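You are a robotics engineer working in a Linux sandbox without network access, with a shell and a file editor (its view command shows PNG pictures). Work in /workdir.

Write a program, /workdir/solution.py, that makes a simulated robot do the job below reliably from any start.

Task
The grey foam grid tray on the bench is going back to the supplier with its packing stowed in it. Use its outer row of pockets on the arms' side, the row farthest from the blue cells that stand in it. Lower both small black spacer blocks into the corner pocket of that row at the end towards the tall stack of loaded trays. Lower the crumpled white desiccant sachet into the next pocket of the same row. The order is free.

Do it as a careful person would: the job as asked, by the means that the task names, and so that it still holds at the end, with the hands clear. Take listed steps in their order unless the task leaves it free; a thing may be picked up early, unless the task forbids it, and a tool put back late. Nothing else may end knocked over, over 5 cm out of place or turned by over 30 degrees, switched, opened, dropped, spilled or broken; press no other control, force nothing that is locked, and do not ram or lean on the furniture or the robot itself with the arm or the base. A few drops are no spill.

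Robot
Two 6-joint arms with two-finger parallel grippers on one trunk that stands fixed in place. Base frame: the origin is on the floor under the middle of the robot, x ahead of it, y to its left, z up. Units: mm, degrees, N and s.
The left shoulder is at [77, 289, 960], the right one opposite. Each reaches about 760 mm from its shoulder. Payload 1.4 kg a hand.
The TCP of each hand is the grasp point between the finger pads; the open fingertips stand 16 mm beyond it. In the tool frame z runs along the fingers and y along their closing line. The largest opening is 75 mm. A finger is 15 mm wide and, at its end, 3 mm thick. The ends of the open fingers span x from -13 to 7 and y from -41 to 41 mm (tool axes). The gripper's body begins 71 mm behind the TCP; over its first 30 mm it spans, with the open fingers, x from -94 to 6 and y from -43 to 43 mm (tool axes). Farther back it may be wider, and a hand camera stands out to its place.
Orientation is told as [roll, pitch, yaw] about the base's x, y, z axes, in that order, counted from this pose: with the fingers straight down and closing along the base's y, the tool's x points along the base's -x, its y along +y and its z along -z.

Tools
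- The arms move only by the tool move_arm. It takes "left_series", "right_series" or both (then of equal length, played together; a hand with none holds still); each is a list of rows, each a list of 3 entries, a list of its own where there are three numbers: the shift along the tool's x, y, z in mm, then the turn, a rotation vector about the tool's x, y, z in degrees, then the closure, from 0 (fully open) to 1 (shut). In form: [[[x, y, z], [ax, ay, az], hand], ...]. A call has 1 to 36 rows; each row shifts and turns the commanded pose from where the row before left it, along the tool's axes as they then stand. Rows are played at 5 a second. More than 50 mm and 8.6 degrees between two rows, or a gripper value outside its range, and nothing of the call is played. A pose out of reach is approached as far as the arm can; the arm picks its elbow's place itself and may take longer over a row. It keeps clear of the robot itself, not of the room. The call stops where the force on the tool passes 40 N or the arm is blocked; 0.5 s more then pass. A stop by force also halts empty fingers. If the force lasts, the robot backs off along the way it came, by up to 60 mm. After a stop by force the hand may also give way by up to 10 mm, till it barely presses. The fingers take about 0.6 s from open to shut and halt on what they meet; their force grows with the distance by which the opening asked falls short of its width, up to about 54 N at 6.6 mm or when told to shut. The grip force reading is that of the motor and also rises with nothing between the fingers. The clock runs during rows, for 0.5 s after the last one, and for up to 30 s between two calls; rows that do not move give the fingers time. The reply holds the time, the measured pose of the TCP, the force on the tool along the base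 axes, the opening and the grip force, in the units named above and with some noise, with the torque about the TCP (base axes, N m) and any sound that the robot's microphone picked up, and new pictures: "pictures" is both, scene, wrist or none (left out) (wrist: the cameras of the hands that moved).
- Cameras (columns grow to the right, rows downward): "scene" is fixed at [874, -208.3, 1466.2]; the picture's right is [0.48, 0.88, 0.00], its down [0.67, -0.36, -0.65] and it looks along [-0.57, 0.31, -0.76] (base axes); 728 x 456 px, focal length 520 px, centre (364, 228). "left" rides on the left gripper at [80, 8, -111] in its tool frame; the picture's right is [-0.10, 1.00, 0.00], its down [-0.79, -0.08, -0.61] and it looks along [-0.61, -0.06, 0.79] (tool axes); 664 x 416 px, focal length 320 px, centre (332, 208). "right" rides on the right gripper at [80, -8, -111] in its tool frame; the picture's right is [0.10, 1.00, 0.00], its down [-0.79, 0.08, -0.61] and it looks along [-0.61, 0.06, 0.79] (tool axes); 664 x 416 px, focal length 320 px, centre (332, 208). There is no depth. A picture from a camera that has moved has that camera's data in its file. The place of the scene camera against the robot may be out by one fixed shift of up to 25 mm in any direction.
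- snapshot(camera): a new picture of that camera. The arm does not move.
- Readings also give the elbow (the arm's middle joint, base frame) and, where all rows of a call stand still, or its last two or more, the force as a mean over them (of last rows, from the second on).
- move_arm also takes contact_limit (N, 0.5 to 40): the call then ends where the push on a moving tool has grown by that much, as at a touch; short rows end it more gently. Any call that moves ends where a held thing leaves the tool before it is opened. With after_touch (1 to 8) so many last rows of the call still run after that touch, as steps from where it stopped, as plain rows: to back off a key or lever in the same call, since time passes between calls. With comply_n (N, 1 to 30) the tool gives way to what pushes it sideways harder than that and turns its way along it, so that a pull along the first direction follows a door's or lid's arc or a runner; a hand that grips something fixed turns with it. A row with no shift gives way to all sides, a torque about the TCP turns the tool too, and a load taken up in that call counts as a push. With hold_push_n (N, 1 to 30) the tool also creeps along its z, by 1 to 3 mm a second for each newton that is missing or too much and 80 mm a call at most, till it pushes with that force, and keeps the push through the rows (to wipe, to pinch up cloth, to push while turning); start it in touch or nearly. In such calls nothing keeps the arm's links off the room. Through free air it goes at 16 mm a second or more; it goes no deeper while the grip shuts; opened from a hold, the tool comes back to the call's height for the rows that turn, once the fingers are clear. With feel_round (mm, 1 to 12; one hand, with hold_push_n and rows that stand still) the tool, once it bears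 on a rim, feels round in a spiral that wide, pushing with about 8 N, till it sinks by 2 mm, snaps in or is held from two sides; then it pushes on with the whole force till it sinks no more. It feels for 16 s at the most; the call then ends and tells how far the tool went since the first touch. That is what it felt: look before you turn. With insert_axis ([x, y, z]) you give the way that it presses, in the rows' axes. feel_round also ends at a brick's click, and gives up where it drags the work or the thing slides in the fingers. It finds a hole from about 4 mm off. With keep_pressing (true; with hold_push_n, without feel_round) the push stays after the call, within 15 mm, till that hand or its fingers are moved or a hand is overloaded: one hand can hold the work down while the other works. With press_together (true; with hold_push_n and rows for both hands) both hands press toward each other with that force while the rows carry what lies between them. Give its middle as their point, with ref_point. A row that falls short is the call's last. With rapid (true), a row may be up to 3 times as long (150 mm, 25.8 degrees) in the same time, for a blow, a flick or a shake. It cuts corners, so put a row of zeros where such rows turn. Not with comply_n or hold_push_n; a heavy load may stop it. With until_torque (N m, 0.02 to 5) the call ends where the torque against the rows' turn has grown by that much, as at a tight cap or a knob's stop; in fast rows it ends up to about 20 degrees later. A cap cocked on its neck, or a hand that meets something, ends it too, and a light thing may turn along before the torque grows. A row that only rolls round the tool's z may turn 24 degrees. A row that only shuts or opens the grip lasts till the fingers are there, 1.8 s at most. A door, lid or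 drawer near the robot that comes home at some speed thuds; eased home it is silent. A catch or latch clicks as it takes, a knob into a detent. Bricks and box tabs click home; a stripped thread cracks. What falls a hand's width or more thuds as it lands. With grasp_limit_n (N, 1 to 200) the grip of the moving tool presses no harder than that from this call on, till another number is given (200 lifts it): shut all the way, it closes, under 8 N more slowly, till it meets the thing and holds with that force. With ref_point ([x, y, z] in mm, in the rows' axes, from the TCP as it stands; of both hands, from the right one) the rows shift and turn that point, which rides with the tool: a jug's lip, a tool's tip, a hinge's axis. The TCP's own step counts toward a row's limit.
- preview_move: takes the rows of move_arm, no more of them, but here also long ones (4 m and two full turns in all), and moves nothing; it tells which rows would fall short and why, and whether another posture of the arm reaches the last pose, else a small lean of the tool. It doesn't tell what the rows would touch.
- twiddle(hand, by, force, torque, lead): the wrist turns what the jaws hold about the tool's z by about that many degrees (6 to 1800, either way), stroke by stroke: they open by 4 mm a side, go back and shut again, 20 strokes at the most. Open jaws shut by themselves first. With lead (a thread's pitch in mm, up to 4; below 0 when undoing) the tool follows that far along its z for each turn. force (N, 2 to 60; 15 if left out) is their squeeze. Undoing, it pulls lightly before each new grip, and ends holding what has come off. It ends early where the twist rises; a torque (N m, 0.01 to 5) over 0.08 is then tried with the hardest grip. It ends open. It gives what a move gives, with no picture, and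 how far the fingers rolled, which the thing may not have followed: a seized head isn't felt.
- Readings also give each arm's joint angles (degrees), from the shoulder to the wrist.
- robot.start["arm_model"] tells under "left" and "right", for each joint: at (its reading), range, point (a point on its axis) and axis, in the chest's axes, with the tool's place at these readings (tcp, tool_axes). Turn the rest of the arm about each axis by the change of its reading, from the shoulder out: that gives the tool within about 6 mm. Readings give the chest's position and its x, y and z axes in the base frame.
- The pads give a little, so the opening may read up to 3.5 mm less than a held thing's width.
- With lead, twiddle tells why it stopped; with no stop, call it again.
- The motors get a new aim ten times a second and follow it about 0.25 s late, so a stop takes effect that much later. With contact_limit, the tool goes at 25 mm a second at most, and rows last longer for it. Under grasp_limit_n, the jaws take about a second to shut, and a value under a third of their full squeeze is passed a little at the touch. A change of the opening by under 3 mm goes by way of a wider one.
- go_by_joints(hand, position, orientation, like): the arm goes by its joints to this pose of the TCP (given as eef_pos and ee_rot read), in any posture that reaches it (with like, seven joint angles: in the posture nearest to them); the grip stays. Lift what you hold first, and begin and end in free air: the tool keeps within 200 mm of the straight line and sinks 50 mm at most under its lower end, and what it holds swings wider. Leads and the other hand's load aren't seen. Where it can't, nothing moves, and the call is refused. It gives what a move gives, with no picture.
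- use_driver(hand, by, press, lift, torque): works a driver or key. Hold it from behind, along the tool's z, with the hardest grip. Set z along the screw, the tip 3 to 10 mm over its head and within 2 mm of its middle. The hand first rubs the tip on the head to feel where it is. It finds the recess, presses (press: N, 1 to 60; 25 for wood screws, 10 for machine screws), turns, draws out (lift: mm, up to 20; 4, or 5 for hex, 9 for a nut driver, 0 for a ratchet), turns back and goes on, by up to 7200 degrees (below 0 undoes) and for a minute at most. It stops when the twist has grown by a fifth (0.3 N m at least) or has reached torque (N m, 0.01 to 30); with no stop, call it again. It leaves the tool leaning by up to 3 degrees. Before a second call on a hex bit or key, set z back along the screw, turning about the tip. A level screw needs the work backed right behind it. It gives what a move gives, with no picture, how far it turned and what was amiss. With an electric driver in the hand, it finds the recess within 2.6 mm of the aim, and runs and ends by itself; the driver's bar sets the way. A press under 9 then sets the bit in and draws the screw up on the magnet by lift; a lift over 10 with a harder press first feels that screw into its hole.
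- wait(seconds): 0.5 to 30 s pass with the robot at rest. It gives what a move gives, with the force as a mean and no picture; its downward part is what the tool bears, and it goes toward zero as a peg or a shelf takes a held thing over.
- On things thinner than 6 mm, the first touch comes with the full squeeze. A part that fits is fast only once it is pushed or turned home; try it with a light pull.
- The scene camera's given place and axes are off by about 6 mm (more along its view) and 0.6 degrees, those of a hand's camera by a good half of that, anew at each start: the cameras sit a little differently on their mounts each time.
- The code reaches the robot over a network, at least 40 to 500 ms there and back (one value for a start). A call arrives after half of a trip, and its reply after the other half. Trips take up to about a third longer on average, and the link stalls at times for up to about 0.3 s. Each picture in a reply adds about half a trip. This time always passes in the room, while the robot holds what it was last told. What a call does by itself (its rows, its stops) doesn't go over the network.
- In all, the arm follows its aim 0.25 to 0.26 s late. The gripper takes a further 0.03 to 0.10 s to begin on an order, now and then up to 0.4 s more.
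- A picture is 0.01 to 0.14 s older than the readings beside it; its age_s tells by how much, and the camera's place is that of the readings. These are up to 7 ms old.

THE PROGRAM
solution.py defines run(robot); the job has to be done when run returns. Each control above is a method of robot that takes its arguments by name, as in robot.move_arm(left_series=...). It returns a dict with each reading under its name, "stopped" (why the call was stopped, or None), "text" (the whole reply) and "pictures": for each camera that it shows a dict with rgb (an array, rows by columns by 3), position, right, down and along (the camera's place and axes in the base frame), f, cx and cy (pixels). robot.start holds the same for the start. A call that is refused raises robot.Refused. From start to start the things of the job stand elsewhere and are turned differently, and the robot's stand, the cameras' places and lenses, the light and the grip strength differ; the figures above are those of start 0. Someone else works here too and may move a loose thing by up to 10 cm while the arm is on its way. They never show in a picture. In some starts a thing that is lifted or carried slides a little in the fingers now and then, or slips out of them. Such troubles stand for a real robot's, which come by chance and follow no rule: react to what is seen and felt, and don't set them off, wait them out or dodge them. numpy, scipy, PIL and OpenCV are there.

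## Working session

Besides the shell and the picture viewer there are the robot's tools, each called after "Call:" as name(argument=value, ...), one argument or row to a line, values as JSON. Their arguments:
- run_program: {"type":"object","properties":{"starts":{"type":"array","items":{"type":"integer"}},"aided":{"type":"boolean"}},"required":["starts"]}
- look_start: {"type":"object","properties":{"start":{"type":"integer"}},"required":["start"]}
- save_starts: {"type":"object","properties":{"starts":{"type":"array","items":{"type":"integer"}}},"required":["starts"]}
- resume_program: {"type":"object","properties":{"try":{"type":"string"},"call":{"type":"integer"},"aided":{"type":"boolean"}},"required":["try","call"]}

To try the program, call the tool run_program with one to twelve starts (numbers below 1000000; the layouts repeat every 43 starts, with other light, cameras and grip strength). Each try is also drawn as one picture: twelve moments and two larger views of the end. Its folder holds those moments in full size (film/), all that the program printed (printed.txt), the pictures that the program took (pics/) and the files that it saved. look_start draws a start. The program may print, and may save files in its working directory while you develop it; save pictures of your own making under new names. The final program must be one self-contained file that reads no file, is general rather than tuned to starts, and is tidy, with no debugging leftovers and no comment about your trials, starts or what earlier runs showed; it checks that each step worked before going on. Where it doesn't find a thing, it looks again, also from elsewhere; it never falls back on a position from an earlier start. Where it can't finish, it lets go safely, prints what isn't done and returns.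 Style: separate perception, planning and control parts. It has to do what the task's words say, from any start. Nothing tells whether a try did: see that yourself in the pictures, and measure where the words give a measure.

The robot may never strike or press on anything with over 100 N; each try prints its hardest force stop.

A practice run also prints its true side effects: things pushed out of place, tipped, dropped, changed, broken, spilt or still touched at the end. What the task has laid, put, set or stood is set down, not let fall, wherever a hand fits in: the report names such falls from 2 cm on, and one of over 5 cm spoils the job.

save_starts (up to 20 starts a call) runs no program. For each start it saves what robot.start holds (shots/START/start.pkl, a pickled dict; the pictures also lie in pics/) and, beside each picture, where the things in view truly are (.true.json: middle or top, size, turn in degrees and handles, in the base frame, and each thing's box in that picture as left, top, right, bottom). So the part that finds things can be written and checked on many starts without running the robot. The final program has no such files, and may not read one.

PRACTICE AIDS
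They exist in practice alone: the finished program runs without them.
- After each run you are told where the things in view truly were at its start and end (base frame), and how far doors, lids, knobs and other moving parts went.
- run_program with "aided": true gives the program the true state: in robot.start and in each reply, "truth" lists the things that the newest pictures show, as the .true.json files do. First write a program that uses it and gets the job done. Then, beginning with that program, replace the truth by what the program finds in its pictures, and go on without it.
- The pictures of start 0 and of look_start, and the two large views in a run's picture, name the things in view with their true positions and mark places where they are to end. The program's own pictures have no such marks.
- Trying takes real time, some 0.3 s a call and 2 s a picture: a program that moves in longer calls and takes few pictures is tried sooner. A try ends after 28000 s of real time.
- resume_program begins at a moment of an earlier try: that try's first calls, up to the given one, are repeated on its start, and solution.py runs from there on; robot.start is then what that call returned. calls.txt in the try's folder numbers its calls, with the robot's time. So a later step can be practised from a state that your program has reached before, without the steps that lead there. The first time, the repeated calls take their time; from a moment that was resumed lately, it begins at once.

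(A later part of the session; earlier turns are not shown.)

Call:
run_program(
  starts=[0,4,6,8,10,22,23,24,25,26],
  aided=true,
)

```text
start 0: the program ran to its end; ended at 335 s after 190 calls; force stops 0; side effects: spacer was dropped, not set down; picture: runs/019_start0/film.png
truly, at the start (base frame, mm): spacer block middle [437.0, -132.0, 713.0], turned -174.0 degrees; front row eighth pocket top [483.0, 35.0, 744.0], turned -90.0 degrees; spacer block middle [543.0, -148.0, 713.0], turned -160.0 degrees; desiccant sachet middle [642.0, -31.0, 827.0], turned -90.0 degrees; front row seventh pocket top [483.0, 160.0, 744.0], turned -90.0 degrees
truly, at the end (base frame, mm): spacer block middle [462.0, 27.0, 757.0], turned 91.0 degrees; front row eighth pocket top [483.0, 35.0, 744.0], turned -90.0 degrees; spacer block middle [537.0, 40.0, 757.0], turned -89.0 degrees; desiccant sachet middle [481.0, 153.0, 792.0], turned -90.0 degrees; front row seventh pocket top [483.0, 160.0, 744.0], turned -90.0 degrees
CASE (1, 1.0)
Setback: let go on purpose at [32.6  0.2 54.3]
Setback: the spacer block is not where it was
Setback: stopped in row 3 (left hand): the held thing left the tool; the commanded pose is now the measured one
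All stowed.
cpu 25 looks 36

start 4: the program ran to its end; ended at 418 s after 242 calls; force stops 0; side effects: spacer was dropped, not set down; spacer block was let fall 7 cm into its place; picture: runs/019_start4/film.png
truly, at the start (base frame, mm): spacer block middle [342.0, -137.0, 713.0], turned -122.0 degrees; front row eighth pocket top [433.0, 114.0, 744.0], turned -90.0 degrees; spacer block middle [501.0, -64.0, 713.0], turned -132.0 degrees; desiccant sachet middle [592.0, 48.0, 827.0], turned -90.0 degrees; front row seventh pocket top [433.0, 239.0, 744.0], turned -90.0 degrees
truly, at the end (base frame, mm): spacer block middle [475.0, 116.0, 757.0], turned -90.0 degrees; front row eighth pocket top [433.0, 114.0, 744.0], turned -90.0 degrees; spacer block middle [399.0, 115.0, 757.0], turned -89.0 degrees; desiccant sachet middle [433.0, 243.0, 792.0], turned -88.0 degrees; front row seventh pocket top [433.0, 239.0, 744.0], turned -90.0 degrees
CASE (1, 1.0)
Setback: let go on purpose at [34.   1.6 60.1]
Setback: stopped in row 6 (right hand): the held thing left the tool; the commanded pose is now the measured one
Setback: stopped in row 5 (right hand): the held thing left the tool; the commanded pose is now the measured one
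Setback: the spacer block is not where it was
All stowed.
cpu 29 looks 44

start 6: the program ran to its end; ended at 440 s after 288 calls; force stops 0; side effects: spacer was dropped, not set down; spacer block was let fall 8 cm into its place; picture: runs/019_start6/film.png
truly, at the start (base frame, mm): spacer block middle [435.0, -110.0, 713.0], turned 112.0 degrees; front row eighth pocket top [533.0, 174.0, 744.0], turned -90.0 degrees; spacer block middle [594.0, -54.0, 713.0], turned 28.0 degrees; desiccant sachet middle [692.0, 107.0, 827.0], turned -90.0 degrees; front row seventh pocket top [533.0, 298.0, 744.0], turned -90.0 degrees
truly, at the end (base frame, mm): spacer block middle [582.0, 174.0, 757.0], turned 91.0 degrees; front row eighth pocket top [533.0, 174.0, 744.0], turned -90.0 degrees; spacer block middle [487.0, 171.0, 757.0], turned 86.0 degrees; desiccant sachet middle [532.0, 293.0, 792.0], turned -91.0 degrees; front row seventh pocket top [533.0, 298.0, 744.0], turned -90.0 degrees
CASE (2, 1.0)
Setback: the spacer block is not where it was
Setback: let go on purpose at [-56.2  -1.1  58.7]
Setback: the spacer block is not where it was
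Setback: the spacer block is not where it was
Setback: the spacer block is not where it was
Setback: the spacer block is not where it was
Setback: the spacer block is not where it was
Setback: the spacer block is not where it was
Setback: the spacer block is not where it was
Setback: the spacer block is not where it was
Setback: the spacer block is not where it was
Setback: the spacer block is not where it was
Setback: the spacer block is not where it was
Setback: the spacer block is not where it was
All stowed.
cpu 43 looks 68

start 8: the program ran to its end; ended at 523 s after 275 calls; force stops 0; side effects: spacer was dropped, not set down; spacer block was let fall 8 cm into its place; picture: runs/019_start8/film.png
truly, at the start (base frame, mm): spacer block middle [409.0, -6.0, 713.0], turned 81.0 degrees; front row eighth pocket top [483.0, 217.0, 744.0], turned -90.0 degrees; spacer block middle [606.0, 12.0, 713.0], turned 98.0 degrees; desiccant sachet middle [642.0, 151.0, 827.0], turned -90.0 degrees; front row seventh pocket top [483.0, 342.0, 744.0], turned -90.0 degrees
truly, at the end (base frame, mm): spacer block middle [443.0, 216.0, 757.0], turned 91.0 degrees; front row eighth pocket top [483.0, 217.0, 744.0], turned -90.0 degrees; spacer block middle [534.0, 218.0, 757.0], turned 91.0 degrees; desiccant sachet middle [488.0, 350.0, 792.0], turned -90.0 degrees; front row seventh pocket top [483.0, 342.0, 744.0], turned -90.0 degrees
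CASE (2, 1.0)
Setback: the spacer block is not where it was
Setback: the spacer block is not where it was
Setback: let go on purpose at [-44.8  -0.8  63. ]
Setback: the spacer block is not where it was
Setback: the spacer block is not where it was
Setback: the spacer block is not where it was
Setback: the spacer block is not where it was
Setback: the spacer block is not where it was
Setback: the spacer block is not where it was
Setback: the spacer block is not where it was
Setback: the spacer block is not where it was
Setback: the spacer block is not where it was
Setback: the spacer block is not where it was
Setback: the spacer block is not where it was
Not stowed: 1 of 2 spacer block
cpu 44 looks 57

start 10: the program ran to its end; ended at 349 s after 194 calls; force stops 0; side effects: none; picture: runs/019_start10/film.png
truly, at the start (base frame, mm): spacer block middle [437.0, -77.0, 713.0], turned 46.0 degrees; front row eighth pocket top [483.0, 64.0, 744.0], turned -90.0 degrees; spacer block middle [546.0, -123.0, 713.0], turned 168.0 degrees; desiccant sachet middle [642.0, -2.0, 827.0], turned -90.0 degrees; front row seventh pocket top [483.0, 189.0, 744.0], turned -90.0 degrees
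truly, at the end (base frame, mm): spacer block middle [524.0, 63.0, 757.0], turned 88.0 degrees; front row eighth pocket top [483.0, 64.0, 744.0], turned -90.0 degrees; spacer block middle [440.0, 64.0, 757.0], turned 89.0 degrees; desiccant sachet middle [479.0, 193.0, 792.0], turned -90.0 degrees; front row seventh pocket top [483.0, 189.0, 744.0], turned -90.0 degrees
CASE (1, 0.6)
Setback: let go on purpose at [ 30.  -67.2  40.5]
All stowed.
cpu 20 looks 29

start 22: the program ran to its end; ended at 339 s after 162 calls; force stops 0; side effects: none; picture: runs/019_start22/film.png
truly, at the start (base frame, mm): spacer block middle [471.0, -123.0, 713.0], turned -1.0 degrees; front row eighth pocket top [532.0, 13.0, 744.0], turned -90.0 degrees; spacer block middle [566.0, -127.0, 713.0], turned -135.0 degrees; desiccant sachet middle [691.0, -53.0, 827.0], turned -90.0 degrees; front row seventh pocket top [532.0, 138.0, 744.0], turned -90.0 degrees
truly, at the end (base frame, mm): spacer block middle [571.0, 18.0, 757.0], turned -87.0 degrees; front row eighth pocket top [532.0, 13.0, 744.0], turned -90.0 degrees; spacer block middle [491.0, 15.0, 757.0], turned -90.0 degrees; desiccant sachet middle [524.0, 142.0, 792.0], turned -90.0 degrees; front row seventh pocket top [532.0, 138.0, 744.0], turned -90.0 degrees
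CASE (2, 0.6)
Setback: the spacer block is not where it was
Setback: let go on purpose at [-21.7 -55.6  52.8]
All stowed.
cpu 20 looks 29

start 23: the program ran to its end; ended at 267 s after 148 calls; force stops 0; side effects: spacer block was let fall 4 cm into its place; picture: runs/019_start23/film.png
truly, at the start (base frame, mm): spacer block middle [451.0, -191.0, 713.0], turned -86.0 degrees; front row eighth pocket top [533.0, 100.0, 744.0], turned -90.0 degrees; spacer block middle [554.0, -90.0, 713.0], turned 112.0 degrees; desiccant sachet middle [692.0, 34.0, 827.0], turned -90.0 degrees; front row seventh pocket top [533.0, 225.0, 744.0], turned -90.0 degrees
truly, at the end (base frame, mm): spacer block middle [573.0, 99.0, 757.0], turned 88.0 degrees; front row eighth pocket top [533.0, 100.0, 744.0], turned -90.0 degrees; spacer block middle [493.0, 106.0, 757.0], turned 88.0 degrees; desiccant sachet middle [523.0, 229.0, 792.0], turned -90.0 degrees; front row seventh pocket top [533.0, 225.0, 744.0], turned -90.0 degrees
CASE (1, 0.8)
Setback: let go on purpose at [ -2.  -41.7  52. ]
All stowed.
cpu 16 looks 24

start 24: the program ran to its end; ended at 852 s after 394 calls; force stops 0; side effects: spacer on the floor; spacer was dropped, not set down; picture: runs/019_start24/film.png
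truly, at the start (base frame, mm): spacer block middle [416.0, -83.0, 713.0], turned 17.0 degrees; front row eighth pocket top [453.0, 63.0, 744.0], turned -90.0 degrees; spacer block middle [558.0, -80.0, 713.0], turned -84.0 degrees; desiccant sachet middle [612.0, -3.0, 827.0], turned -90.0 degrees; front row seventh pocket top [453.0, 188.0, 744.0], turned -90.0 degrees
truly, at the end (base frame, mm): spacer block middle [493.0, 66.0, 757.0], turned -89.0 degrees; front row eighth pocket top [453.0, 63.0, 744.0], turned -90.0 degrees; spacer block middle [370.0, -108.0, 17.0], turned -18.0 degrees; desiccant sachet middle [461.0, 183.0, 792.0], turned -90.0 degrees
CASE (0, 0.02)
Setback: let go on purpose at [144.3 -61.2  81.4]
Setback: the hand has met something
Setback: the spacer block is not where it was
Setback: stopped in row 6 (right hand): the held thing left the tool; the commanded pose is now the measured one
Setback: the spacer block is not where it was
Setback: the spacer block is not where it was
Setback: the spacer block is not where it was
Setback: the spacer block is not where it was
Setback: the spacer block is not where it was
Setback: the spacer block is not where it was
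Setback: the spacer block is not where it was
Setback: the spacer block is not where it was
Setback: the spacer block is not where it was
Not stowed: 1 of 2 spacer block
cpu 101 looks 109

start 25: the program ran to its end; ended at 646 s after 358 calls; force stops 0; side effects: sachet was dropped, not set down; desiccant sachet was let fall 8 cm into its place; picture: runs/019_start25/film.png
truly, at the start (base frame, mm): spacer block middle [368.0, -57.0, 713.0], turned -56.0 degrees; front row eighth pocket top [433.0, 239.0, 744.0], turned -90.0 degrees; spacer block middle [463.0, -41.0, 713.0], turned 126.0 degrees; desiccant sachet middle [592.0, 173.0, 827.0], turned -90.0 degrees; front row seventh pocket top [433.0, 364.0, 744.0], turned -90.0 degrees
truly, at the end (base frame, mm): spacer block middle [473.0, 242.0, 757.0], turned -89.0 degrees; front row eighth pocket top [433.0, 239.0, 744.0], turned -90.0 degrees; spacer block middle [392.0, 242.0, 757.0], turned 91.0 degrees; desiccant sachet middle [436.0, 352.0, 788.0], turned -75.0 degrees; front row seventh pocket top [433.0, 364.0, 744.0], turned -90.0 degrees
CASE (0, 1.0)
Setback: let go on purpose at [  0.3 124.3  99.5]
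Setback: the fingers did not get round the desiccant sachet
Setback: the fingers did not get round the desiccant sachet
Setback: the fingers did not get round the desiccant sachet
Setback: the fingers did not get round the desiccant sachet
Setback: the fingers did not get round the desiccant sachet
Setback: the fingers did not get round the desiccant sachet
Setback: stopped in row 5 (left hand): the held thing left the tool; the commanded pose is now the measured one
Setback: the fingers did not get round the desiccant sachet
Setback: the fingers did not get round the desiccant sachet
Setback: the fingers did not get round the desiccant sachet
Setback: the fingers did not get round the desiccant sachet
Setback: the fingers did not get round the desiccant sachet
Setback: the fingers did not get round the desiccant sachet
All stowed.
cpu 30 looks 69

start 26: the program ran to its end; ended at 296 s after 160 calls; force stops 0; side effects: none; picture: runs/019_start26/film.png
truly, at the start (base frame, mm): spacer block middle [447.0, -178.0, 713.0], turned -32.0 degrees; front row eighth pocket top [592.0, -37.0, 744.0], turned -90.0 degrees; spacer block middle [573.0, -181.0, 713.0], turned -119.0 degrees; desiccant sachet middle [751.0, -103.0, 827.0], turned -90.0 degrees; front row seventh pocket top [592.0, 88.0, 744.0], turned -90.0 degrees
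truly, at the end (base frame, mm): spacer block middle [635.0, -34.0, 757.0], turned -91.0 degrees; front row eighth pocket top [592.0, -37.0, 744.0], turned -90.0 degrees; spacer block middle [558.0, -32.0, 757.0], turned -91.0 degrees; desiccant sachet middle [585.0, 81.0, 792.0], turned -93.0 degrees
CASE (0, 0.5)
Setback: let go on purpose at [51.5 37.6 83.2]
All stowed.
cpu 16 looks 28
```

```bash
cd /workdir && for s in 0 4; do echo == $s; sed -n '/let go on/,$p' runs/019_start$s/log.txt | grep -E "^(PLAN|Setback)|refind|found|STOP|SOUND|shut|open|place" | sed 's/  */ /g' | cut -c1-175; done
```

```text
== 0
Setback: let go on purpose at [32.6 0.2 54.3]
 found ['spacer [ 33.6 -0.5 -40.5] yaw 3 up 1.0 half [17.5 13.5] q 0.70'] 1.6s
 refind spacer [ 34.3 -0.9 -40.5] yaw 1 up 1.0 half [17.5 13.5] q 0.70 moved [ 0.6 -0.4 0. ]
PLAN ('left', 'spacer [ 34.3 -0.9 -40.5] yaw 1 up 1.0 half [17.5 13.5] q 0.70', 9.3, -54.0) [ 4. 12. 22. -3. -1. 4. -1. 2. 0. 38. 0. -0. 1. 0. 6.] 1.7s
 refind spacer [ 33.4 -0.9 -40.4] yaw 2 up 1.0 half [17.5 13.5] q 0.76 moved [-0.9 -0. 0.1]
Setback: the spacer block is not where it was
 refind NONE spacer [ 34.3 -0.9 -40.5] yaw 1 up 1.0 half [17.5 13.5] q 0.70 moved None
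 found ['spacer [-23. -8.4 -39.1] yaw 2 up 1.0 half [17.5 13.5] q 0.80'] 1.3s
 refind spacer [-23.4 -7.9 -39.1] yaw 1 up 1.0 half [17.5 13.5] q 0.75 moved [-0.4 0.5 0.1]
PLAN ('right', 'spacer [ 57. -185.2 -83.1] yaw -69 up 1.0 half [17.5 13.5] q 1.00', 0.9, 0.0) [ 0. 12. 2. -1. 6. 12. -0. -1. 0. -52. 0. 0. 0. 0. 0.] 2.9s
 refind spacer [ 58.4 -184.2 -83.4] yaw -69 up 1.0 half [17.5 13.5] q 0.99 moved [ 1.4 1. -0.3]
 shut 35.8 16.1
 place [-60.3 -65. 13.5] [-0. -0. -0.]
 place [-60. -65. 13.5] [-0. -0. 0.]
 open 42.0 42.6
 refind spacer [-60.3 -65. 15.1] yaw -2 up 1.0 half [17.5 13.5] q 0.89 moved [-0.1 0.6 1.6]
PLAN ('left', 'spacer [-60.3 -65. 15.1] yaw -2 up 1.0 half [17.5 13.5] q 0.89', 10.7, -54.0) [-8. 11. 22. -1. -2. 11. -4. 6. 0. 50. 1. 0. -0. 1. 8.] 1.2s
 refind spacer [-60.2 -64.8 15.9] yaw -1 up 1.0 half [17.5 13.5] q 1.00 moved [0.1 0.2 0.7]
 shut 35.0 15.8
 STOP stopped in row 3 (left hand): the held thing left the tool; the commanded pose is now the measured one F [-0.4, -0.5, -0.1] op 0.0 at [-73.7 -56.6 55.1]
Setback: stopped in row 3 (left hand): the held thing left the tool; the commanded pose is now the measured one
 found ['spacer [-69.2 -56.7 14.7] yaw -5 up 1.0 half [17.5 13.5] q 1.00'] 1.3s
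 refind spacer [-69.8 -57.1 16.3] yaw -5 up 1.0 half [17.5 13.5] q 0.89 moved [-0.6 -0.5 1.5]
PLAN ('right', 'spacer [-69.8 -57.1 16.3] yaw -5 up 1.0 half [17.5 13.5] q 0.89', 11.4, -54.0) [-7. 13. 27. -1. -1. 11. 2. 9. 0. 50. 1. 1. -0. 1. 10.] 0.8s
 refind spacer [-71.1 -57. 16.7] yaw -5 up 1.0 half [17.5 13.5] q 0.90 moved [-1.3 0.1 0.4]
 shut 34.9 15.6
 place [ 50.1 1. -40.2] [ 0.9 -0. 1. ]
 place [ 50.1 2.9 -39.1] [ 4.5 -0. 1. ]
 open 42.0 41.8
 refind NONE spacer [ 48.4 1.5 -40.5] yaw 1 up 1.0 half [17.5 13.5] q 0.00 moved None
 refind spacer [ 47.7 3.2 -40.4] yaw 1 up 1.0 half [17.5 13.5] q 0.65 moved [-0.7 1.7 0.1]
PLAN None 0.0s
 refind desicc [ -0.1 122.7 -6.5] yaw 0 up 1.0 half [25. 47.5] q 0.72 moved [0. 0. 0.]
 refind spacer [-17.8 -9.8 -39.3] yaw 1 up 1.0 half [17.5 13.5] q 0.75 moved [ 5.6 -1.9 -0.2]
 refind spacer [ 47.6 3.3 -40.4] yaw 2 up 1.0 half [17.5 13.5] q 0.54 moved [-0.1 0. 0. ]
== 4
Setback: let go on purpose at [34. 1.6 60.1]
 found ['spacer [ 35.7 2.7 -40.5] yaw 0 up 1.0 half [17.5 13.5] q 0.69'] 1.2s
 refind spacer [ 36.3 2.7 -40.4] yaw -0 up 1.0 half [17.5 13.5] q 0.67 moved [0.6 0. 0. ]
PLAN ('left', 'spacer [ 36.3 2.7 -40.4] yaw -0 up 1.0 half [17.5 13.5] q 0.67', 6.2, -54.0) [-6. 16. 7. -2. 2. 5. -5. -4. 0. 39. 2. -1. 1. 2. 1.] 1.2s
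 refind spacer [ 36. 2.4 -40.3] yaw 0 up 1.0 half [17.5 13.5] q 0.72 moved [-0.3 -0.3 0.1]
 shut 34.7 17.4
 place [ 38.2 -0.1 -38.6] [-0.1 3.1 -0. ]
 place [ 38.7 -0.1 -39.9] [-0.6 0.6 0.1]
 open 42.0 41.8
 refind spacer [ 40.8 0.8 -40.5] yaw 0 up 1.0 half [17.5 13.5] q 0.73 moved [1.9 1.3 0. ]
PLAN ('right', 'spacer [ 65.2 -180.5 -82.9] yaw -42 up 1.0 half [17.5 13.5] q 0.99', 2.5, -54.0) [ 1. 12. 22. 2. 3. 11. -6. 1. 0. -41. 1. 1. 2. 2. 1.] 1.3s
 refind spacer [ 64.3 -178. -83.5] yaw -42 up 1.0 half [17.5 13.5] q 1.00 moved [-0.8 2.5 -0.7]
 shut 35.3 16.1
 STOP stopped in row 6 (right hand): the held thing left the tool; the commanded pose is now the measured one F [-4.2, -3.0, -0.4] op 0.0 at [ 64.8 -165. -9.6]
Setback: stopped in row 6 (right hand): the held thing left the tool; the commanded pose is now the measured one
 found ['spacer [ 99.2 -172.4 -84.2] yaw -66 up 1.0 half [17.5 13.5] q 0.98'] 1.2s
 refind spacer [ 98.9 -172.6 -84. ] yaw -66 up 1.0 half [17.5 13.5] q 1.00 moved [-0.3 -0.2 0.2]
PLAN ('right', 'spacer [ 98.9 -172.6 -84. ] yaw 114 up 1.0 half [17.5 13.5] q 1.00', 5.0, -54.0) [ 2. 13. 16. -2. -9. 10. 1. 3. 0. -41. 3. -1. 5. 4. 1.] 1.5s
 refind spacer [ 100.2 -172.9 -84.7] yaw 114 up 1.0 half [17.5 13.5] q 0.83 moved [ 1.3 -0.3 -0.7]
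 shut 36.7 16.1
 STOP stopped in row 5 (right hand): the held thing left the tool; the commanded pose is now the measured one F [-4.5, -3.0, 0.4] op 0.0 at [ 93.9 -160.9 -39.4]
Setback: stopped in row 5 (right hand): the held thing left the tool; the commanded pose is now the measured one
 found ['spacer [ 94.1 -168.5 -83.7] yaw -68 up 1.0 half [17.5 13.5] q 1.00'] 1.2s
 refind spacer [ 92.9 -168.4 -82.3] yaw -68 up 1.0 half [17.5 13.5] q 1.00 moved [-1.2 0.1 1.4]
PLAN ('left', 'spacer [ 92.9 -168.4 -82.3] yaw -68 up 1.0 half [17.5 13.5] q 1.00', 5.5, -54.0) [-19. 14. 24. -3. 1. 9. -2. 2. 0. -41. -0. -1. -7. 0. 1.] 1.7s
 refind NONE spacer [ 92.9 -168.4 -82.3] yaw -68 up 1.0 half [17.5 13.5] q 1.00 moved None
Setback: the spacer block is not where it was
 refind spacer [ 92.7 -168.1 -81.6] yaw -68 up 1.0 half [17.5 13.5] q 1.00 moved [-0.2 0.2 0.8]
PLAN ('right', 'spacer [ 92.7 -168.1 -81.6] yaw -68 up 1.0 half [17.5 13.5] q 1.00', 1.8, 0.0) [ 0. 11. -0. -1. 9. 12. -1. -4. 0. -68. -0. -0. 1. 1. 1.] 2.6s
 refind spacer [ 93.8 -165.5 -82.9] yaw -68 up 1.0 half [17.5 13.5] q 0.98 moved [ 1.1 2.6 -1.3]
 shut 37.0 17.2
 place [-70. -65.1 14.3] [ 0.9 -0.8 -0.1]
 place [-70. -65. 13.7] [ 0.3 -0.2 0. ]
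 open 42.0 42.2
 refind spacer [-71.5 -66.6 15.8] yaw -1 up 1.0 half [17.5 13.5] q 0.96 moved [-1.1 -2.6 2.3]
PLAN ('left', 'spacer [-71.5 -66.6 15.8] yaw -1 up 1.0 half [17.5 13.5] q 0.96', 1.2, -54.0) [ -3. 13. 14. -0. -0. 12. -2. 0. 0. -42. 0. 0. -5. 0. -1.] 1.0s
 refind spacer [-71.6 -66.4 16.3] yaw -1 up 1.0 half [17.5 13.5] q 1.00 moved [-0.2 0.2 0.5]
 shut 34.7 16.5
 place [-41.6 -0.7 -37.4] [-0.7 4.8 0.2]
 place [-41.4 -0.1 -40.3] [-0.2 0.2 -0. ]
 open 42.0 41.8
 refind spacer [-40. 0.1 -40.4] yaw 0 up 1.0 half [17.5 13.5] q 0.48 moved [-0.1 1.3 0.1]
PLAN None 0.0s
 refind desicc [ 0.4 126.1 -6.5] yaw 0 up 1.0 half [25. 47.5] q 0.93 moved [0. 0. 0.]
 refind NONE spacer [ 40.8 0.8 -40.5] yaw 0 up 1.0 half [17.5 13.5] q 0.73 moved None
 refind spacer [ 40.4 0.7 -40.4] yaw -0 up 1.0 half [17.5 13.5] q 0.64 moved [-0.3 -0. 0. ]
 refind spacer [-34.2 -1.9 -40.9] yaw 1 up 1.0 half [17.5 13.5] q 0.55 moved [ 5.9 -2. -0.5]
```

```bash
cd /workdir && for s in 6 8; do echo == $s; sed -n '/let go on/,$p' runs/019_start$s/log.txt | grep -E "^(PLAN|Setback)|refind|found|STOP|SOUND|shut|open|look|close" | sed 's/  */ /g' | cut -c1-175 | head -24; done; echo == 24;  grep -E "^(PLAN|Setback)|refind|found|STOP|SOUND|shut|open" runs/019_start24/log.txt | sed 's/  */ /g' | cut -c1-175 | head -50
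```

```text
== 6
Setback: let go on purpose at [-56.2 -1.1 58.7]
 look 23 left
 found ['spacer [-45.6 2.6 -36.8] yaw -4 up 1.0 half [13.5 17.5] q 0.55'] 0.9s
 look 24 left
 found ['spacer [-166.9 -177.1 -84.4] yaw 82 up 1.0 half [17.5 13.5] q 0.67'] 1.2s
 look 25 left
 refind NONE spacer [-166.9 -177.1 -84.4] yaw 82 up 1.0 half [17.5 13.5] q 0.67 moved None
 look 26 scene
 found ['spacer [-42.9 -4.3 -40.5] yaw -3 up 1.0 half [17.5 13.5] q 0.70'] 1.8s
 look 27 left
 refind spacer [-43.9 -3.8 -40.4] yaw -3 up 1.0 half [17.5 13.5] q 0.58 moved [-1.1 0.5 0.1]
PLAN ('left', 'spacer [-43.9 -3.8 -40.4] yaw -3 up 1.0 half [17.5 13.5] q 0.58', 6.1, -54.0) [ -6. 16. 9. 3. -3. 4. 6. -5. 0. -37. 0. -1. -3. 0. 5.] 0.8s
 look 28 left
 look 29 left
 refind spacer [-47.7 -2.6 -40.3] yaw -4 up 1.0 half [17.5 13.5] q 0.56 moved [-3.8 1.2 0.1]
 close spacer [-47.7 -2.6 -40.3] yaw -4 up 1.0 half [17.5 13.5] q 0.56 moved [-3.8 1.2 0.1]
 look 30 left
 close NONE spacer [-47.7 -2.6 -40.3] yaw -4 up 1.0 half [17.5 13.5] q 0.56 moved None
Setback: the spacer block is not where it was
 look 31 left
 refind spacer [-47.9 -3.5 -40.2] yaw -4 up 1.0 half [17.5 13.5] q 0.48 moved [-4. 0.3 0.1]
PLAN ('left', 'spacer [-47.9 -3.5 -40.2] yaw -4 up 1.0 half [17.5 13.5] q 0.48', 5.7, -54.0) [ -4. 16. 8. 3. -2. 4. -6. -9. 0. -38. 1. -0. -2. 1. 5.] 1.2s
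 look 32 left
 look 33 left
== 8
Setback: let go on purpose at [-44.8 -0.8 63. ]
 look 23 left
 found ['spacer [-76.6 2.4 35. ] yaw -87 up 1.0 half [17.5 35. ] q 0.61'] 1.0s
 look 24 left
 refind spacer [-75.6 1.6 34.6] yaw -88 up 1.0 half [17.5 35. ] q 0.71 moved [ 1. -0.9 -0.4]
PLAN ('left', 'spacer [-75.6 1.6 34.6] yaw 92 up 1.0 half [17.5 35. ] q 0.71', 27.4, -54.0) [ 2. 5. -6. -0. -5. 13. 2. 3. 0. -45. 0. 1. 3. -1. 2.] 1.9s
 look 25 left
 look 26 left
 refind spacer [-46.7 -1. -40.3] yaw 4 up 1.0 half [17.5 13.5] q 0.66 moved [ 28.9 -2.6 -74.9]
 close NONE spacer [-75.6 1.6 34.6] yaw 92 up 1.0 half [17.5 35. ] q 0.71 moved None
Setback: the spacer block is not where it was
 look 27 left
 refind spacer [-75.9 2.4 34.1] yaw -87 up 1.0 half [17.5 35. ] q 0.73 moved [-0.3 0.8 -0.5]
PLAN ('right', 'spacer [-75.9 2.4 34.1] yaw 93 up 1.0 half [17.5 35. ] q 0.73', 30.7, -54.0) [-12. 17. 54. -0. -0. 13. -10. -7. 0. -48. 3. 4. -4. 12. 6.] 1.4s
 look 28 right
 look 29 right
 refind NONE spacer [-75.9 2.4 34.1] yaw 93 up 1.0 half [17.5 35. ] q 0.73 moved None
 close NONE spacer [-75.9 2.4 34.1] yaw 93 up 1.0 half [17.5 35. ] q 0.73 moved None
Setback: the spacer block is not where it was
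 look 30 left
 refind spacer [-77.7 2.7 33.6] yaw -87 up 1.0 half [17.5 35. ] q 0.76 moved [-1.8 0.3 -0.5]
PLAN ('left', 'spacer [-77.7 2.7 33.6] yaw -87 up 1.0 half [17.5 35. ] q 0.76', 27.6, -54.0) [ -7. 8. 27. -0. 5. 13. 3. 14. 0. -45. -1. 0. 1. -2. 4.] 1.7s
 look 31 left
 look 32 left
== 24
 found ['desicc [159. -66.5 28.5] yaw 0 up 1.0 half [25. 47.5] q 0.88'] 0.1s
 found ['spacer [ 101.9 -145.3 -84.6] yaw 5 up 1.0 half [17.5 13.5] q 1.00', 'spacer [ -40.2 -147. -84.2] yaw -73 up 1.0 half [17.5 13.5] q 0.94'] 1.8s
 refind spacer [ -41.4 -147.1 -82.6] yaw -73 up 1.0 half [17.5 13.5] q 0.95 moved [-1.2 -0.1 1.6]
 refind spacer [ 102.6 -145. -84.1] yaw 6 up 1.0 half [17.5 13.5] q 0.98 moved [0.7 0.3 0.6]
PLAN ('left', 'desicc [159. -66.5 28.5] yaw 0 up 1.0 half [25. 47.5] q 0.88', 4.6, -54.0) [-9. 14. 48. -0. 0. 14. 5. -0. 0. 6. 0. 1. -2. 0. -1.] 1.1s
 shut 32.6 11.5
 open 41.2 41.1
 shut 16.3 14.5
 open 75.0 75.0
Setback: let go on purpose at [144.3 -61.2 81.4]
 found ['desicc [159. -66.5 28.5] yaw 0 up 1.0 half [25. 47.5] q 0.71'] 0.1s
 refind desicc [159. -66.5 28.5] yaw 0 up 1.0 half [25. 47.5] q 0.73 moved [0. 0. 0.]
PLAN ('right', 'desicc [159. -66.5 28.5] yaw 0 up 1.0 half [25. 47.5] q 0.73', 5.2, -54.0) [-11. 13. 53. 0. -0. 13. 0. -0. 0. -11. 0. 2. 2. 2. 5.] 0.6s
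Setback: the hand has met something
 refind desicc [159. -66.5 28.5] yaw 0 up 1.0 half [25. 47.5] q 0.78 moved [0. 0. 0.]
PLAN ('left', 'desicc [159. -66.5 28.5] yaw 0 up 1.0 half [25. 47.5] q 0.78', 4.8, -54.0) [-6. 13. 52. -0. 0. 13. 13. -0. 0. 5. -0. -1. -1. 0. 3.] 1.3s
 shut 29.4 13.2
 open 57.0 57.5
 refind desicc [ 12.6 124.6 -6.5] yaw 0 up 0.9 half [25. 47.5] q 0.68 moved [10. 0.5 0. ]
PLAN ('left', 'spacer [ -41.4 -147.1 -82.6] yaw -73 up 1.0 half [17.5 13.5] q 0.95', 2.1, -54.0) [-8. 13. 16. -0. 1. 11. 1. -8. 0. 38. -1. 1. -5. -1. 5.] 2.7s
 refind NONE spacer [ -41.4 -147.1 -82.6] yaw -73 up 1.0 half [17.5 13.5] q 0.95 moved None
Setback: the spacer block is not where it was
 refind spacer [ -40.8 -147.4 -82.5] yaw -73 up 1.0 half [17.5 13.5] q 0.98 moved [ 0.6 -0.3 0.1]
PLAN ('right', 'spacer [ 102.6 -145. -84.1] yaw 6 up 1.0 half [17.5 13.5] q 0.98', 2.9, -54.0) [-5. 12. 26. -0. 3. 10. 7. 5. 0. 38. -0. -1. 3. -0. 8.] 1.7s
 refind spacer [ 101.6 -145.1 -84. ] yaw 6 up 1.0 half [17.5 13.5] q 1.00 moved [-1. -0. 0.]
 shut 35.2 16.4
 STOP stopped in row 6 (right hand): the held thing left the tool; the commanded pose is now the measured one F [-3.0, -1.1, 0.1] op 0.0 at [ 93.5 -133.6 -5.8]
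Setback: stopped in row 6 (right hand): the held thing left the tool; the commanded pose is now the measured one
 found ['spacer [126.5 103.2 13.8] yaw -8 up 1.0 half [17.5 13.5] q 0.59'] 1.5s
 found ['spacer [-132.3 -148.3 -84.4] yaw -91 up 1.0 half [17.5 13.5] q 0.73'] 1.5s
 refind NONE spacer [-132.3 -148.3 -84.4] yaw -91 up 1.0 half [17.5 13.5] q 0.73 moved None
 found ['spacer [ -28.4 -201. -84.5] yaw 57 up 1.0 half [17.5 13.5] q 0.65'] 2.1s
 refind NONE spacer [ -28.4 -201. -84.5] yaw 57 up 1.0 half [17.5 13.5] q 0.65 moved None
 found ['spacer [ 13. 224.4 13.8] yaw 15 up 1.0 half [17.5 13.5] q 0.69'] 1.4s
 refind NONE spacer [ 13. 224.4 13.8] yaw 15 up 1.0 half [17.5 13.5] q 0.69 moved None
 found ['spacer [ 173.6 -379.7 -63.3] yaw 86 up 1.0 half [17.5 35. ] q 0.50'] 1.4s
 found ['spacer [127.4 -9.4 13.3] yaw 0 up 1.0 half [17.5 13.5] q 0.52'] 1.3s
 found ['spacer [-149.3 -175.8 -80.4] yaw -1 up 1.0 half [13.5 17.5] q 0.62'] 1.0s
 refind spacer [-152.9 -180.2 -80.6] yaw -0 up 1.0 half [13.5 17.5] q 0.62 moved [-3.7 -4.4 -0.2]
PLAN ('left', 'spacer [-152.9 -180.2 -80.6] yaw -0 up 1.0 half [13.5 17.5] q 0.62', 1.9, -54.0) [ 8. 14. 5. -1. -3. 13. -6. 1. 1. 38. 0. 1. 5. -2. 6.] 1.8s
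 refind NONE spacer [-152.9 -180.2 -80.6] yaw -0 up 1.0 half [13.5 17.5] q 0.62 moved None
Setback: the spacer block is not where it was
 refind NONE spacer [-152.9 -180.2 -80.6] yaw -0 up 1.0 half [13.5 17.5] q 0.62 moved None
 found ['spacer [ 9.7 -18.8 14.1] yaw 42 up 1.0 half [17.5 13.5] q 0.57'] 1.0s
 found ['spacer [125.5 113.3 13.6] yaw 1 up 1.0 half [17.5 13.5] q 0.60'] 1.3s
 found ['spacer [ -91.7 -196.9 -80.4] yaw 1 up 1.0 half [13.5 17.5] q 0.56'] 2.1s
 found ['spacer [ 6.1 223.7 13.5] yaw 32 up 1.0 half [17.5 13.5] q 0.62'] 1.4s
 refind NONE spacer [ 6.1 223.7 13.5] yaw 32 up 1.0 half [17.5 13.5] q 0.62 moved None
 found ['spacer [224.7 103.4 13.8] yaw -76 up 1.0 half [17.5 13.5] q 0.54'] 1.5s
 found ['spacer [127.3 -9.4 13.4] yaw -0 up 1.0 half [17.5 13.5] q 0.51'] 1.3s
```

```bash
cd /workdir && ls runs/014_start11; cat runs/014_start11/printed.txt; grep -rl "let fall" runs/*/ --include=* 2>/dev/null | head; grep -n -i "left the tool" -A2 runs/014_start11/calls.txt | head
```

```text
calls.txt
film
film.png
log.pkl
log.txt
pics
printed.txt
solution.py
Setback: the spacer block is not where it was
Setback: stopped in row 5 (left hand): the held thing left the tool; the commanded pose is now the measured one
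Setback: stopped in row 9 (left hand): the held thing left the tool; the commanded pose is now the measured one
Setback: the fingers did not get round the spacer block
All stowed.
cpu 29 looks 46
```

```bash
cd /workdir && grep -B2 -E "refind NONE" runs/019_start4/log.txt runs/019_start24/log.txt runs/019_start0/log.txt | grep -E "look|NONE" | sed 's/  */ /g' | cut -c1-130 | head -14; grep -B1 "close NONE" runs/019_start{6,8,22}/log.txt | sed 's/  */ /g' | cut -c1-130 | grep -v "40\.\|3[345]\.[0-9]\]" | head -20
```

```text
runs/019_start4/log.txt- look 30 left
runs/019_start4/log.txt: refind NONE spacer [ 92.9 -168.4 -82.3] yaw -68 up 1.0 half [17.5 13.5] q 1.00 moved None
runs/019_start4/log.txt- look 42 scene
runs/019_start4/log.txt: refind NONE spacer [ 40.8 0.8 -40.5] yaw 0 up 1.0 half [17.5 13.5] q 0.73 moved None
runs/019_start24/log.txt- look 17 left
runs/019_start24/log.txt: refind NONE spacer [ -41.4 -147.1 -82.6] yaw -73 up 1.0 half [17.5 13.5] q 0.95 moved None
runs/019_start24/log.txt- look 24 right
runs/019_start24/log.txt: refind NONE spacer [-132.3 -148.3 -84.4] yaw -91 up 1.0 half [17.5 13.5] q 0.73 moved None
runs/019_start24/log.txt- look 26 right
runs/019_start24/log.txt: refind NONE spacer [ -28.4 -201. -84.5] yaw 57 up 1.0 half [17.5 13.5] q 0.65 moved None
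runs/019_start24/log.txt- look 28 left
runs/019_start24/log.txt: refind NONE spacer [ 13. 224.4 13.8] yaw 15 up 1.0 half [17.5 13.5] q 0.69 moved None
runs/019_start24/log.txt- look 34 left
runs/019_start24/log.txt: refind NONE spacer [-152.9 -180.2 -80.6] yaw -0 up 1.0 half [13.5 17.5] q 0.62 moved None
runs/019_start6/log.txt- look 10 left
runs/019_start6/log.txt: close NONE spacer [-102.6 -284.9 -82.7] yaw 22 up 1.0 half [17.5 13.5] q 1.00 moved None
--
runs/019_start6/log.txt- look 30 left
--
--
runs/019_start6/log.txt- refind spacer [-49.7 -2.9 -39.9] yaw -3 up 1.0 half [17.5 13.5] q 0.49 moved [-1.3 0.3 0.1]
--
runs/019_start6/log.txt- look 40 left
runs/019_start6/log.txt: close NONE spacer [-49.8 -2.2 -39.7] yaw -4 up 1.0 half [17.5 13.5] q 0.52 moved None
--
runs/019_start6/log.txt- look 44 left
runs/019_start6/log.txt: close NONE spacer [-49.6 -2.6 -39.5] yaw -3 up 1.0 half [17.5 13.5] q 0.52 moved None
--
runs/019_start6/log.txt- refind spacer [-49.4 -2.3 -39.4] yaw -4 up 1.0 half [17.5 13.5] q 0.50 moved [-0.2 0.5 0.1]
runs/019_start6/log.txt: close NONE spacer [-49.1 -2.8 -39.6] yaw -2 up 1.0 half [17.5 13.5] q 0.51 moved None
--
runs/019_start6/log.txt- refind spacer [-49.4 -2.6 -39.2] yaw -3 up 1.0 half [17.5 13.5] q 0.48 moved [-0.9 0.1 0.2]
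runs/019_start6/log.txt: close NONE spacer [-48.6 -2.7 -39.4] yaw -2 up 1.0 half [17.5 13.5] q 0.49 moved None
--
```

```bash
cd /workdir && python3 lv.py 019_start4 30 42 019_start24 17 019_start6 30 23 019_start8 24
```

```text
(no output)
```

View /workdir/v/a.png

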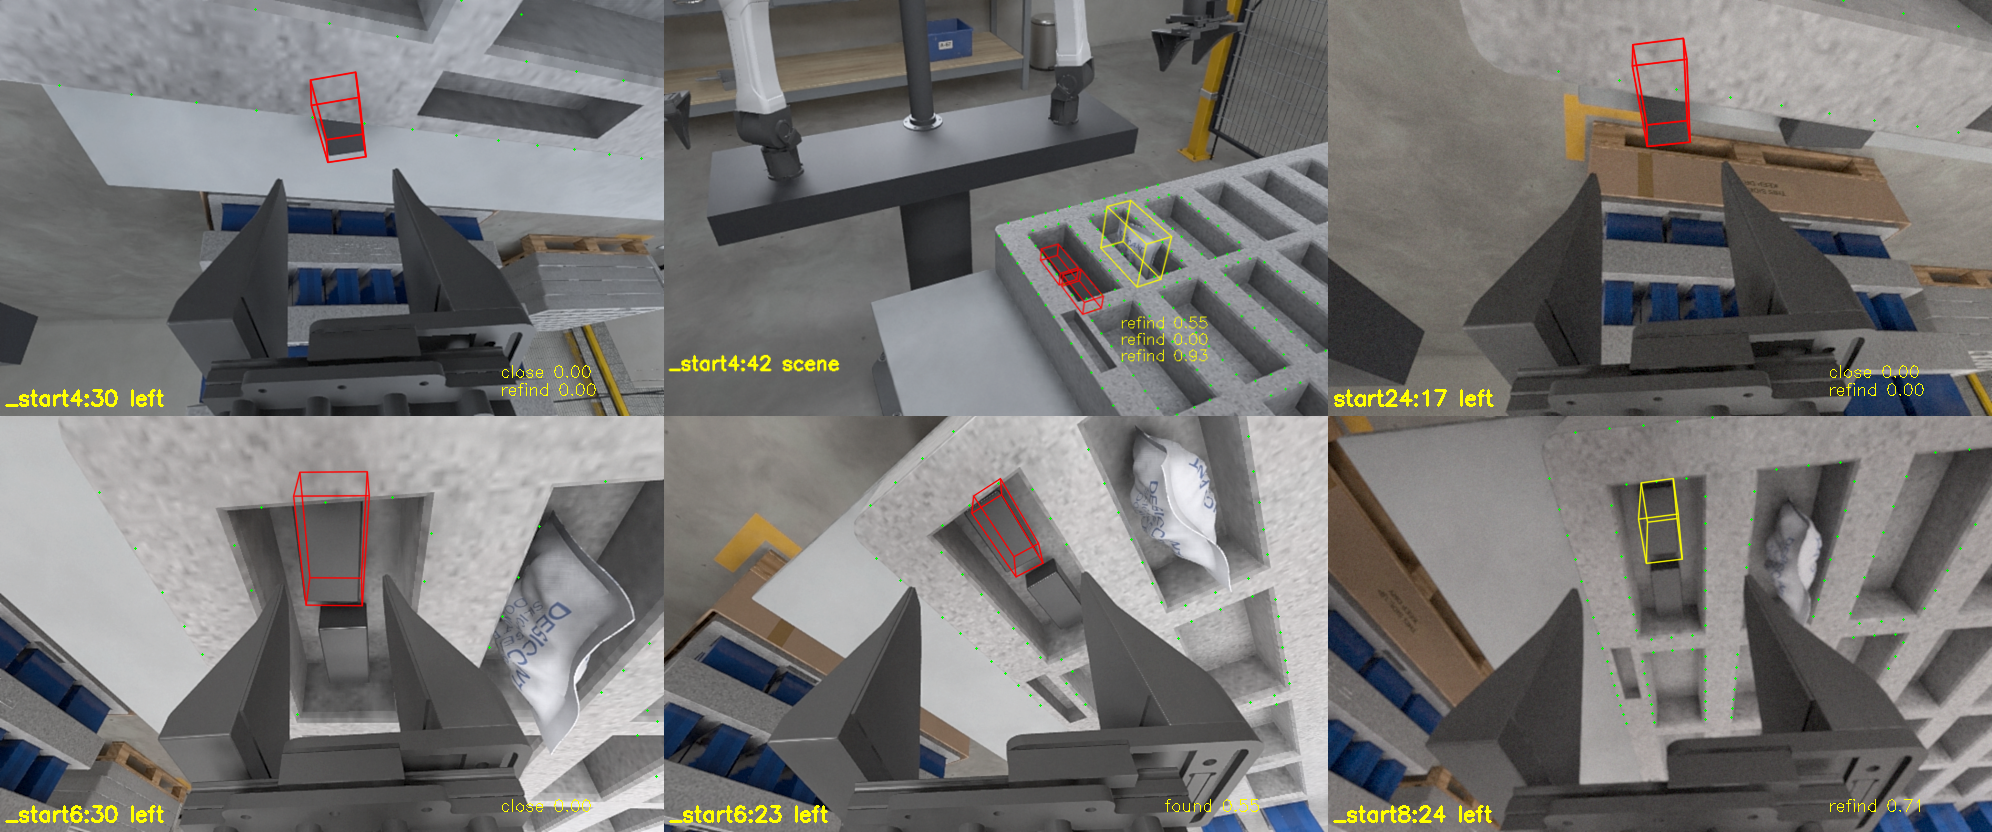

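```bash
cd /workdir && for s in 018_start39 018_start38 017_start23 017_start28; do echo == $s; grep -E "^PLAN|in hand|place|open |slide|refind|fix" runs/$s/log.txt | sed 's/  */ /g' | cut -c1-165 | grep -B6 -A4 "open 42" | tail -11; done
```

```text
== 018_start39
 place [-40.7 2.5 -31.5] [ 3.6 -13.8 1.2]
 fix r False [0. 0. 0. 0. 0. 0.]
 in hand [ 0.2 0.1 0.5 -0. -1.1 -0.2] q 0.94
 place [-41. 3.3 -30.7] [ 4.8 -14.6 0.3]
 slide r to [-51. 2. 66.] miss [-0.6 1.6 -5.9 -0.6 0.1 0. ] lag [-1.6 -3.7 -5. ] F [-3.8 -7.1 -1.9] op 34.6 t 284.3
 slide r MET to [-43.2 2. -16. ] miss [ 2.3 2.7 5.4 0.8 -0.5 0.1] lag [ 0.5 3.5 16. ] F [-6. -7. 3.5] op 34.6 t 294.5
 open 42.0 41.6
 slide r to [-51. 2. 66.] miss [-1.4 -0.8 6.1 -0.1 -0.2 0. ] lag [ 1.4 -2. -6.6] F [ 7.1 10. 0.7] op 41.6 t 303.3
 fix l True [-0.7 1.3 -0.6 -0.1 -0.1 0.1]
 refind spacer [-38.7 8.5 -40.4] yaw 0 up 1.0 half [17.5 13.5] q 0.37 moved [-0.2 2.2 0.1]
PLAN None 0.0s
== 018_start38
 place [-40.2 2.6 -32.3] [ 5.1 11.6 -0.2]
 fix r True [ 1. -2.6 -0.5 -0.2 -0.2 -0.1]
 in hand [ 0.7 -0.2 4. -0.2 1.6 -0.1] q 0.70
 place [-39.5 2.8 -33.2] [ 4.8 10. 0.6]
 slide r to [-70.3 1.6 65.5] miss [ 0.9 -0.1 -3.7 -0.4 0.5 -0.4] lag [ -4.8 -3.9 -16.8] F [ 6.8 9.7 -1.6] op 34.8 t 237.9
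 slide r to [-61.9 1.6 -16.5] miss [ 1.9 1.7 1.8 0.8 -0.6 0. ] lag [-1.2 1.5 5.9] F [-0.3 1.5 1.8] op 34.8 t 247.8
 open 42.0 41.8
 slide r to [-70.3 1.6 65.5] miss [-0.5 0. -0.2 -0.3 -0.1 -0.2] lag [ -0.7 -3.2 -12.1] F [ 6.8 11.2 -1.5] op 41.8 t 253.9
 fix l True [ 0.6 0.7 1. 0.1 -0. 0. ]
 refind spacer [-39.5 7.9 -40.4] yaw 1 up 1.0 half [17.5 13.5] q 0.61 moved [-2. 3.2 0.1]
PLAN None 0.0s
== 017_start23
 place [-39.5 1.1 -36.3] [ 1.6 -6.3 0.4]
 fix r True [ 0.7 0.3 -0.4 -0.1 -0.3 0.1]
 in hand [ 4.6 -0. -2. 0.1 -2.9 0.5] q 0.84
 place [-39.6 3.3 -34.1] [ 5.6 -8.1 -1.7]
 slide r to [-43.3 2. 61.7] miss [-2.1 -0.3 -1.8 -0.2 -0.4 -0.1] lag [ -3. -1.1 -12.5] F [ 8.5 9.8 -0.4] op 34.0 t 177.8
 slide r to [-37.7 2. -20.3] miss [ 1. 0.8 1.1 0.1 -0.1 0.3] lag [-0.5 -0.4 2.5] F [2. 3. 0.1] op 34.0 t 186.0
 open 42.0 42.0
 slide r to [-43.3 2. 61.7] miss [ 1.2 1.3 -1.7 0.2 0.2 0.1] lag [ 1.2 -1.9 -12.1] F [-4.8 -6.3 -2.1] op 42.0 t 192.0
 fix l True [0.6 1.5 1.3 0.1 0. 0.2]
 refind spacer [-38.7 6.5 -40.4] yaw -2 up 1.0 half [17.5 13.5] q 0.68 moved [-0. 2.3 0.1]
PLAN None 0.0s
== 017_start28
 place [ 37.7 0.5 -35.6] [ 1.4 7.6 -0.3]
 fix r True [ 0.6 -0.4 -5.3 0.2 0.2 0.1]
 in hand [-0.8 -0.3 -2.8 0.3 -8.3 0.1] q 0.71
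 place [ 37.5 3.4 -34.7] [ 11.3 3.6 -10.7]
 slide r to [ 2.9 4.4 58.9] miss [-1.3 0.7 -3.2 -0.4 0.2 0. ] lag [-4.6 -0.4 -2.1] F [-4.5 -3.2 -0.3] op 34.3 t 124.2
 slide r MET to [ 21.8 4.4 -23.1] miss [ 2.7 3.6 6.2 0.3 -0.8 -0. ] lag [ 1.6 6.2 13.5] F [-3.3 -1.5 3. ] op 34.3 t 134.0
 open 42.0 42.4
 slide r to [ 2.9 4.4 58.9] miss [ 0.9 -0. 1.7 0.2 -0.3 0.2] lag [ -0.3 -0.7 -11.1] F [-4.8 -4.1 -2.5] op 42.4 t 141.3
 fix l True [-1.6 2.4 -0.9 -0. 0.1 0.1]
 refind spacer [ 42.3 9.7 -40.3] yaw -8 up 1.0 half [17.5 13.5] q 0.76 moved [2. 2.7 0.2]
PLAN ('right', 'spacer [ -55.7 -131. -82.7] yaw -12 up 1.0 half [17.5 13.5] q 0.00', 8.1, -54.0) [ 4. 11. 18. 3. 13. 7. 2. -3. 0. -41. 3. -2. 8. 5. 2.] 1.0s
```

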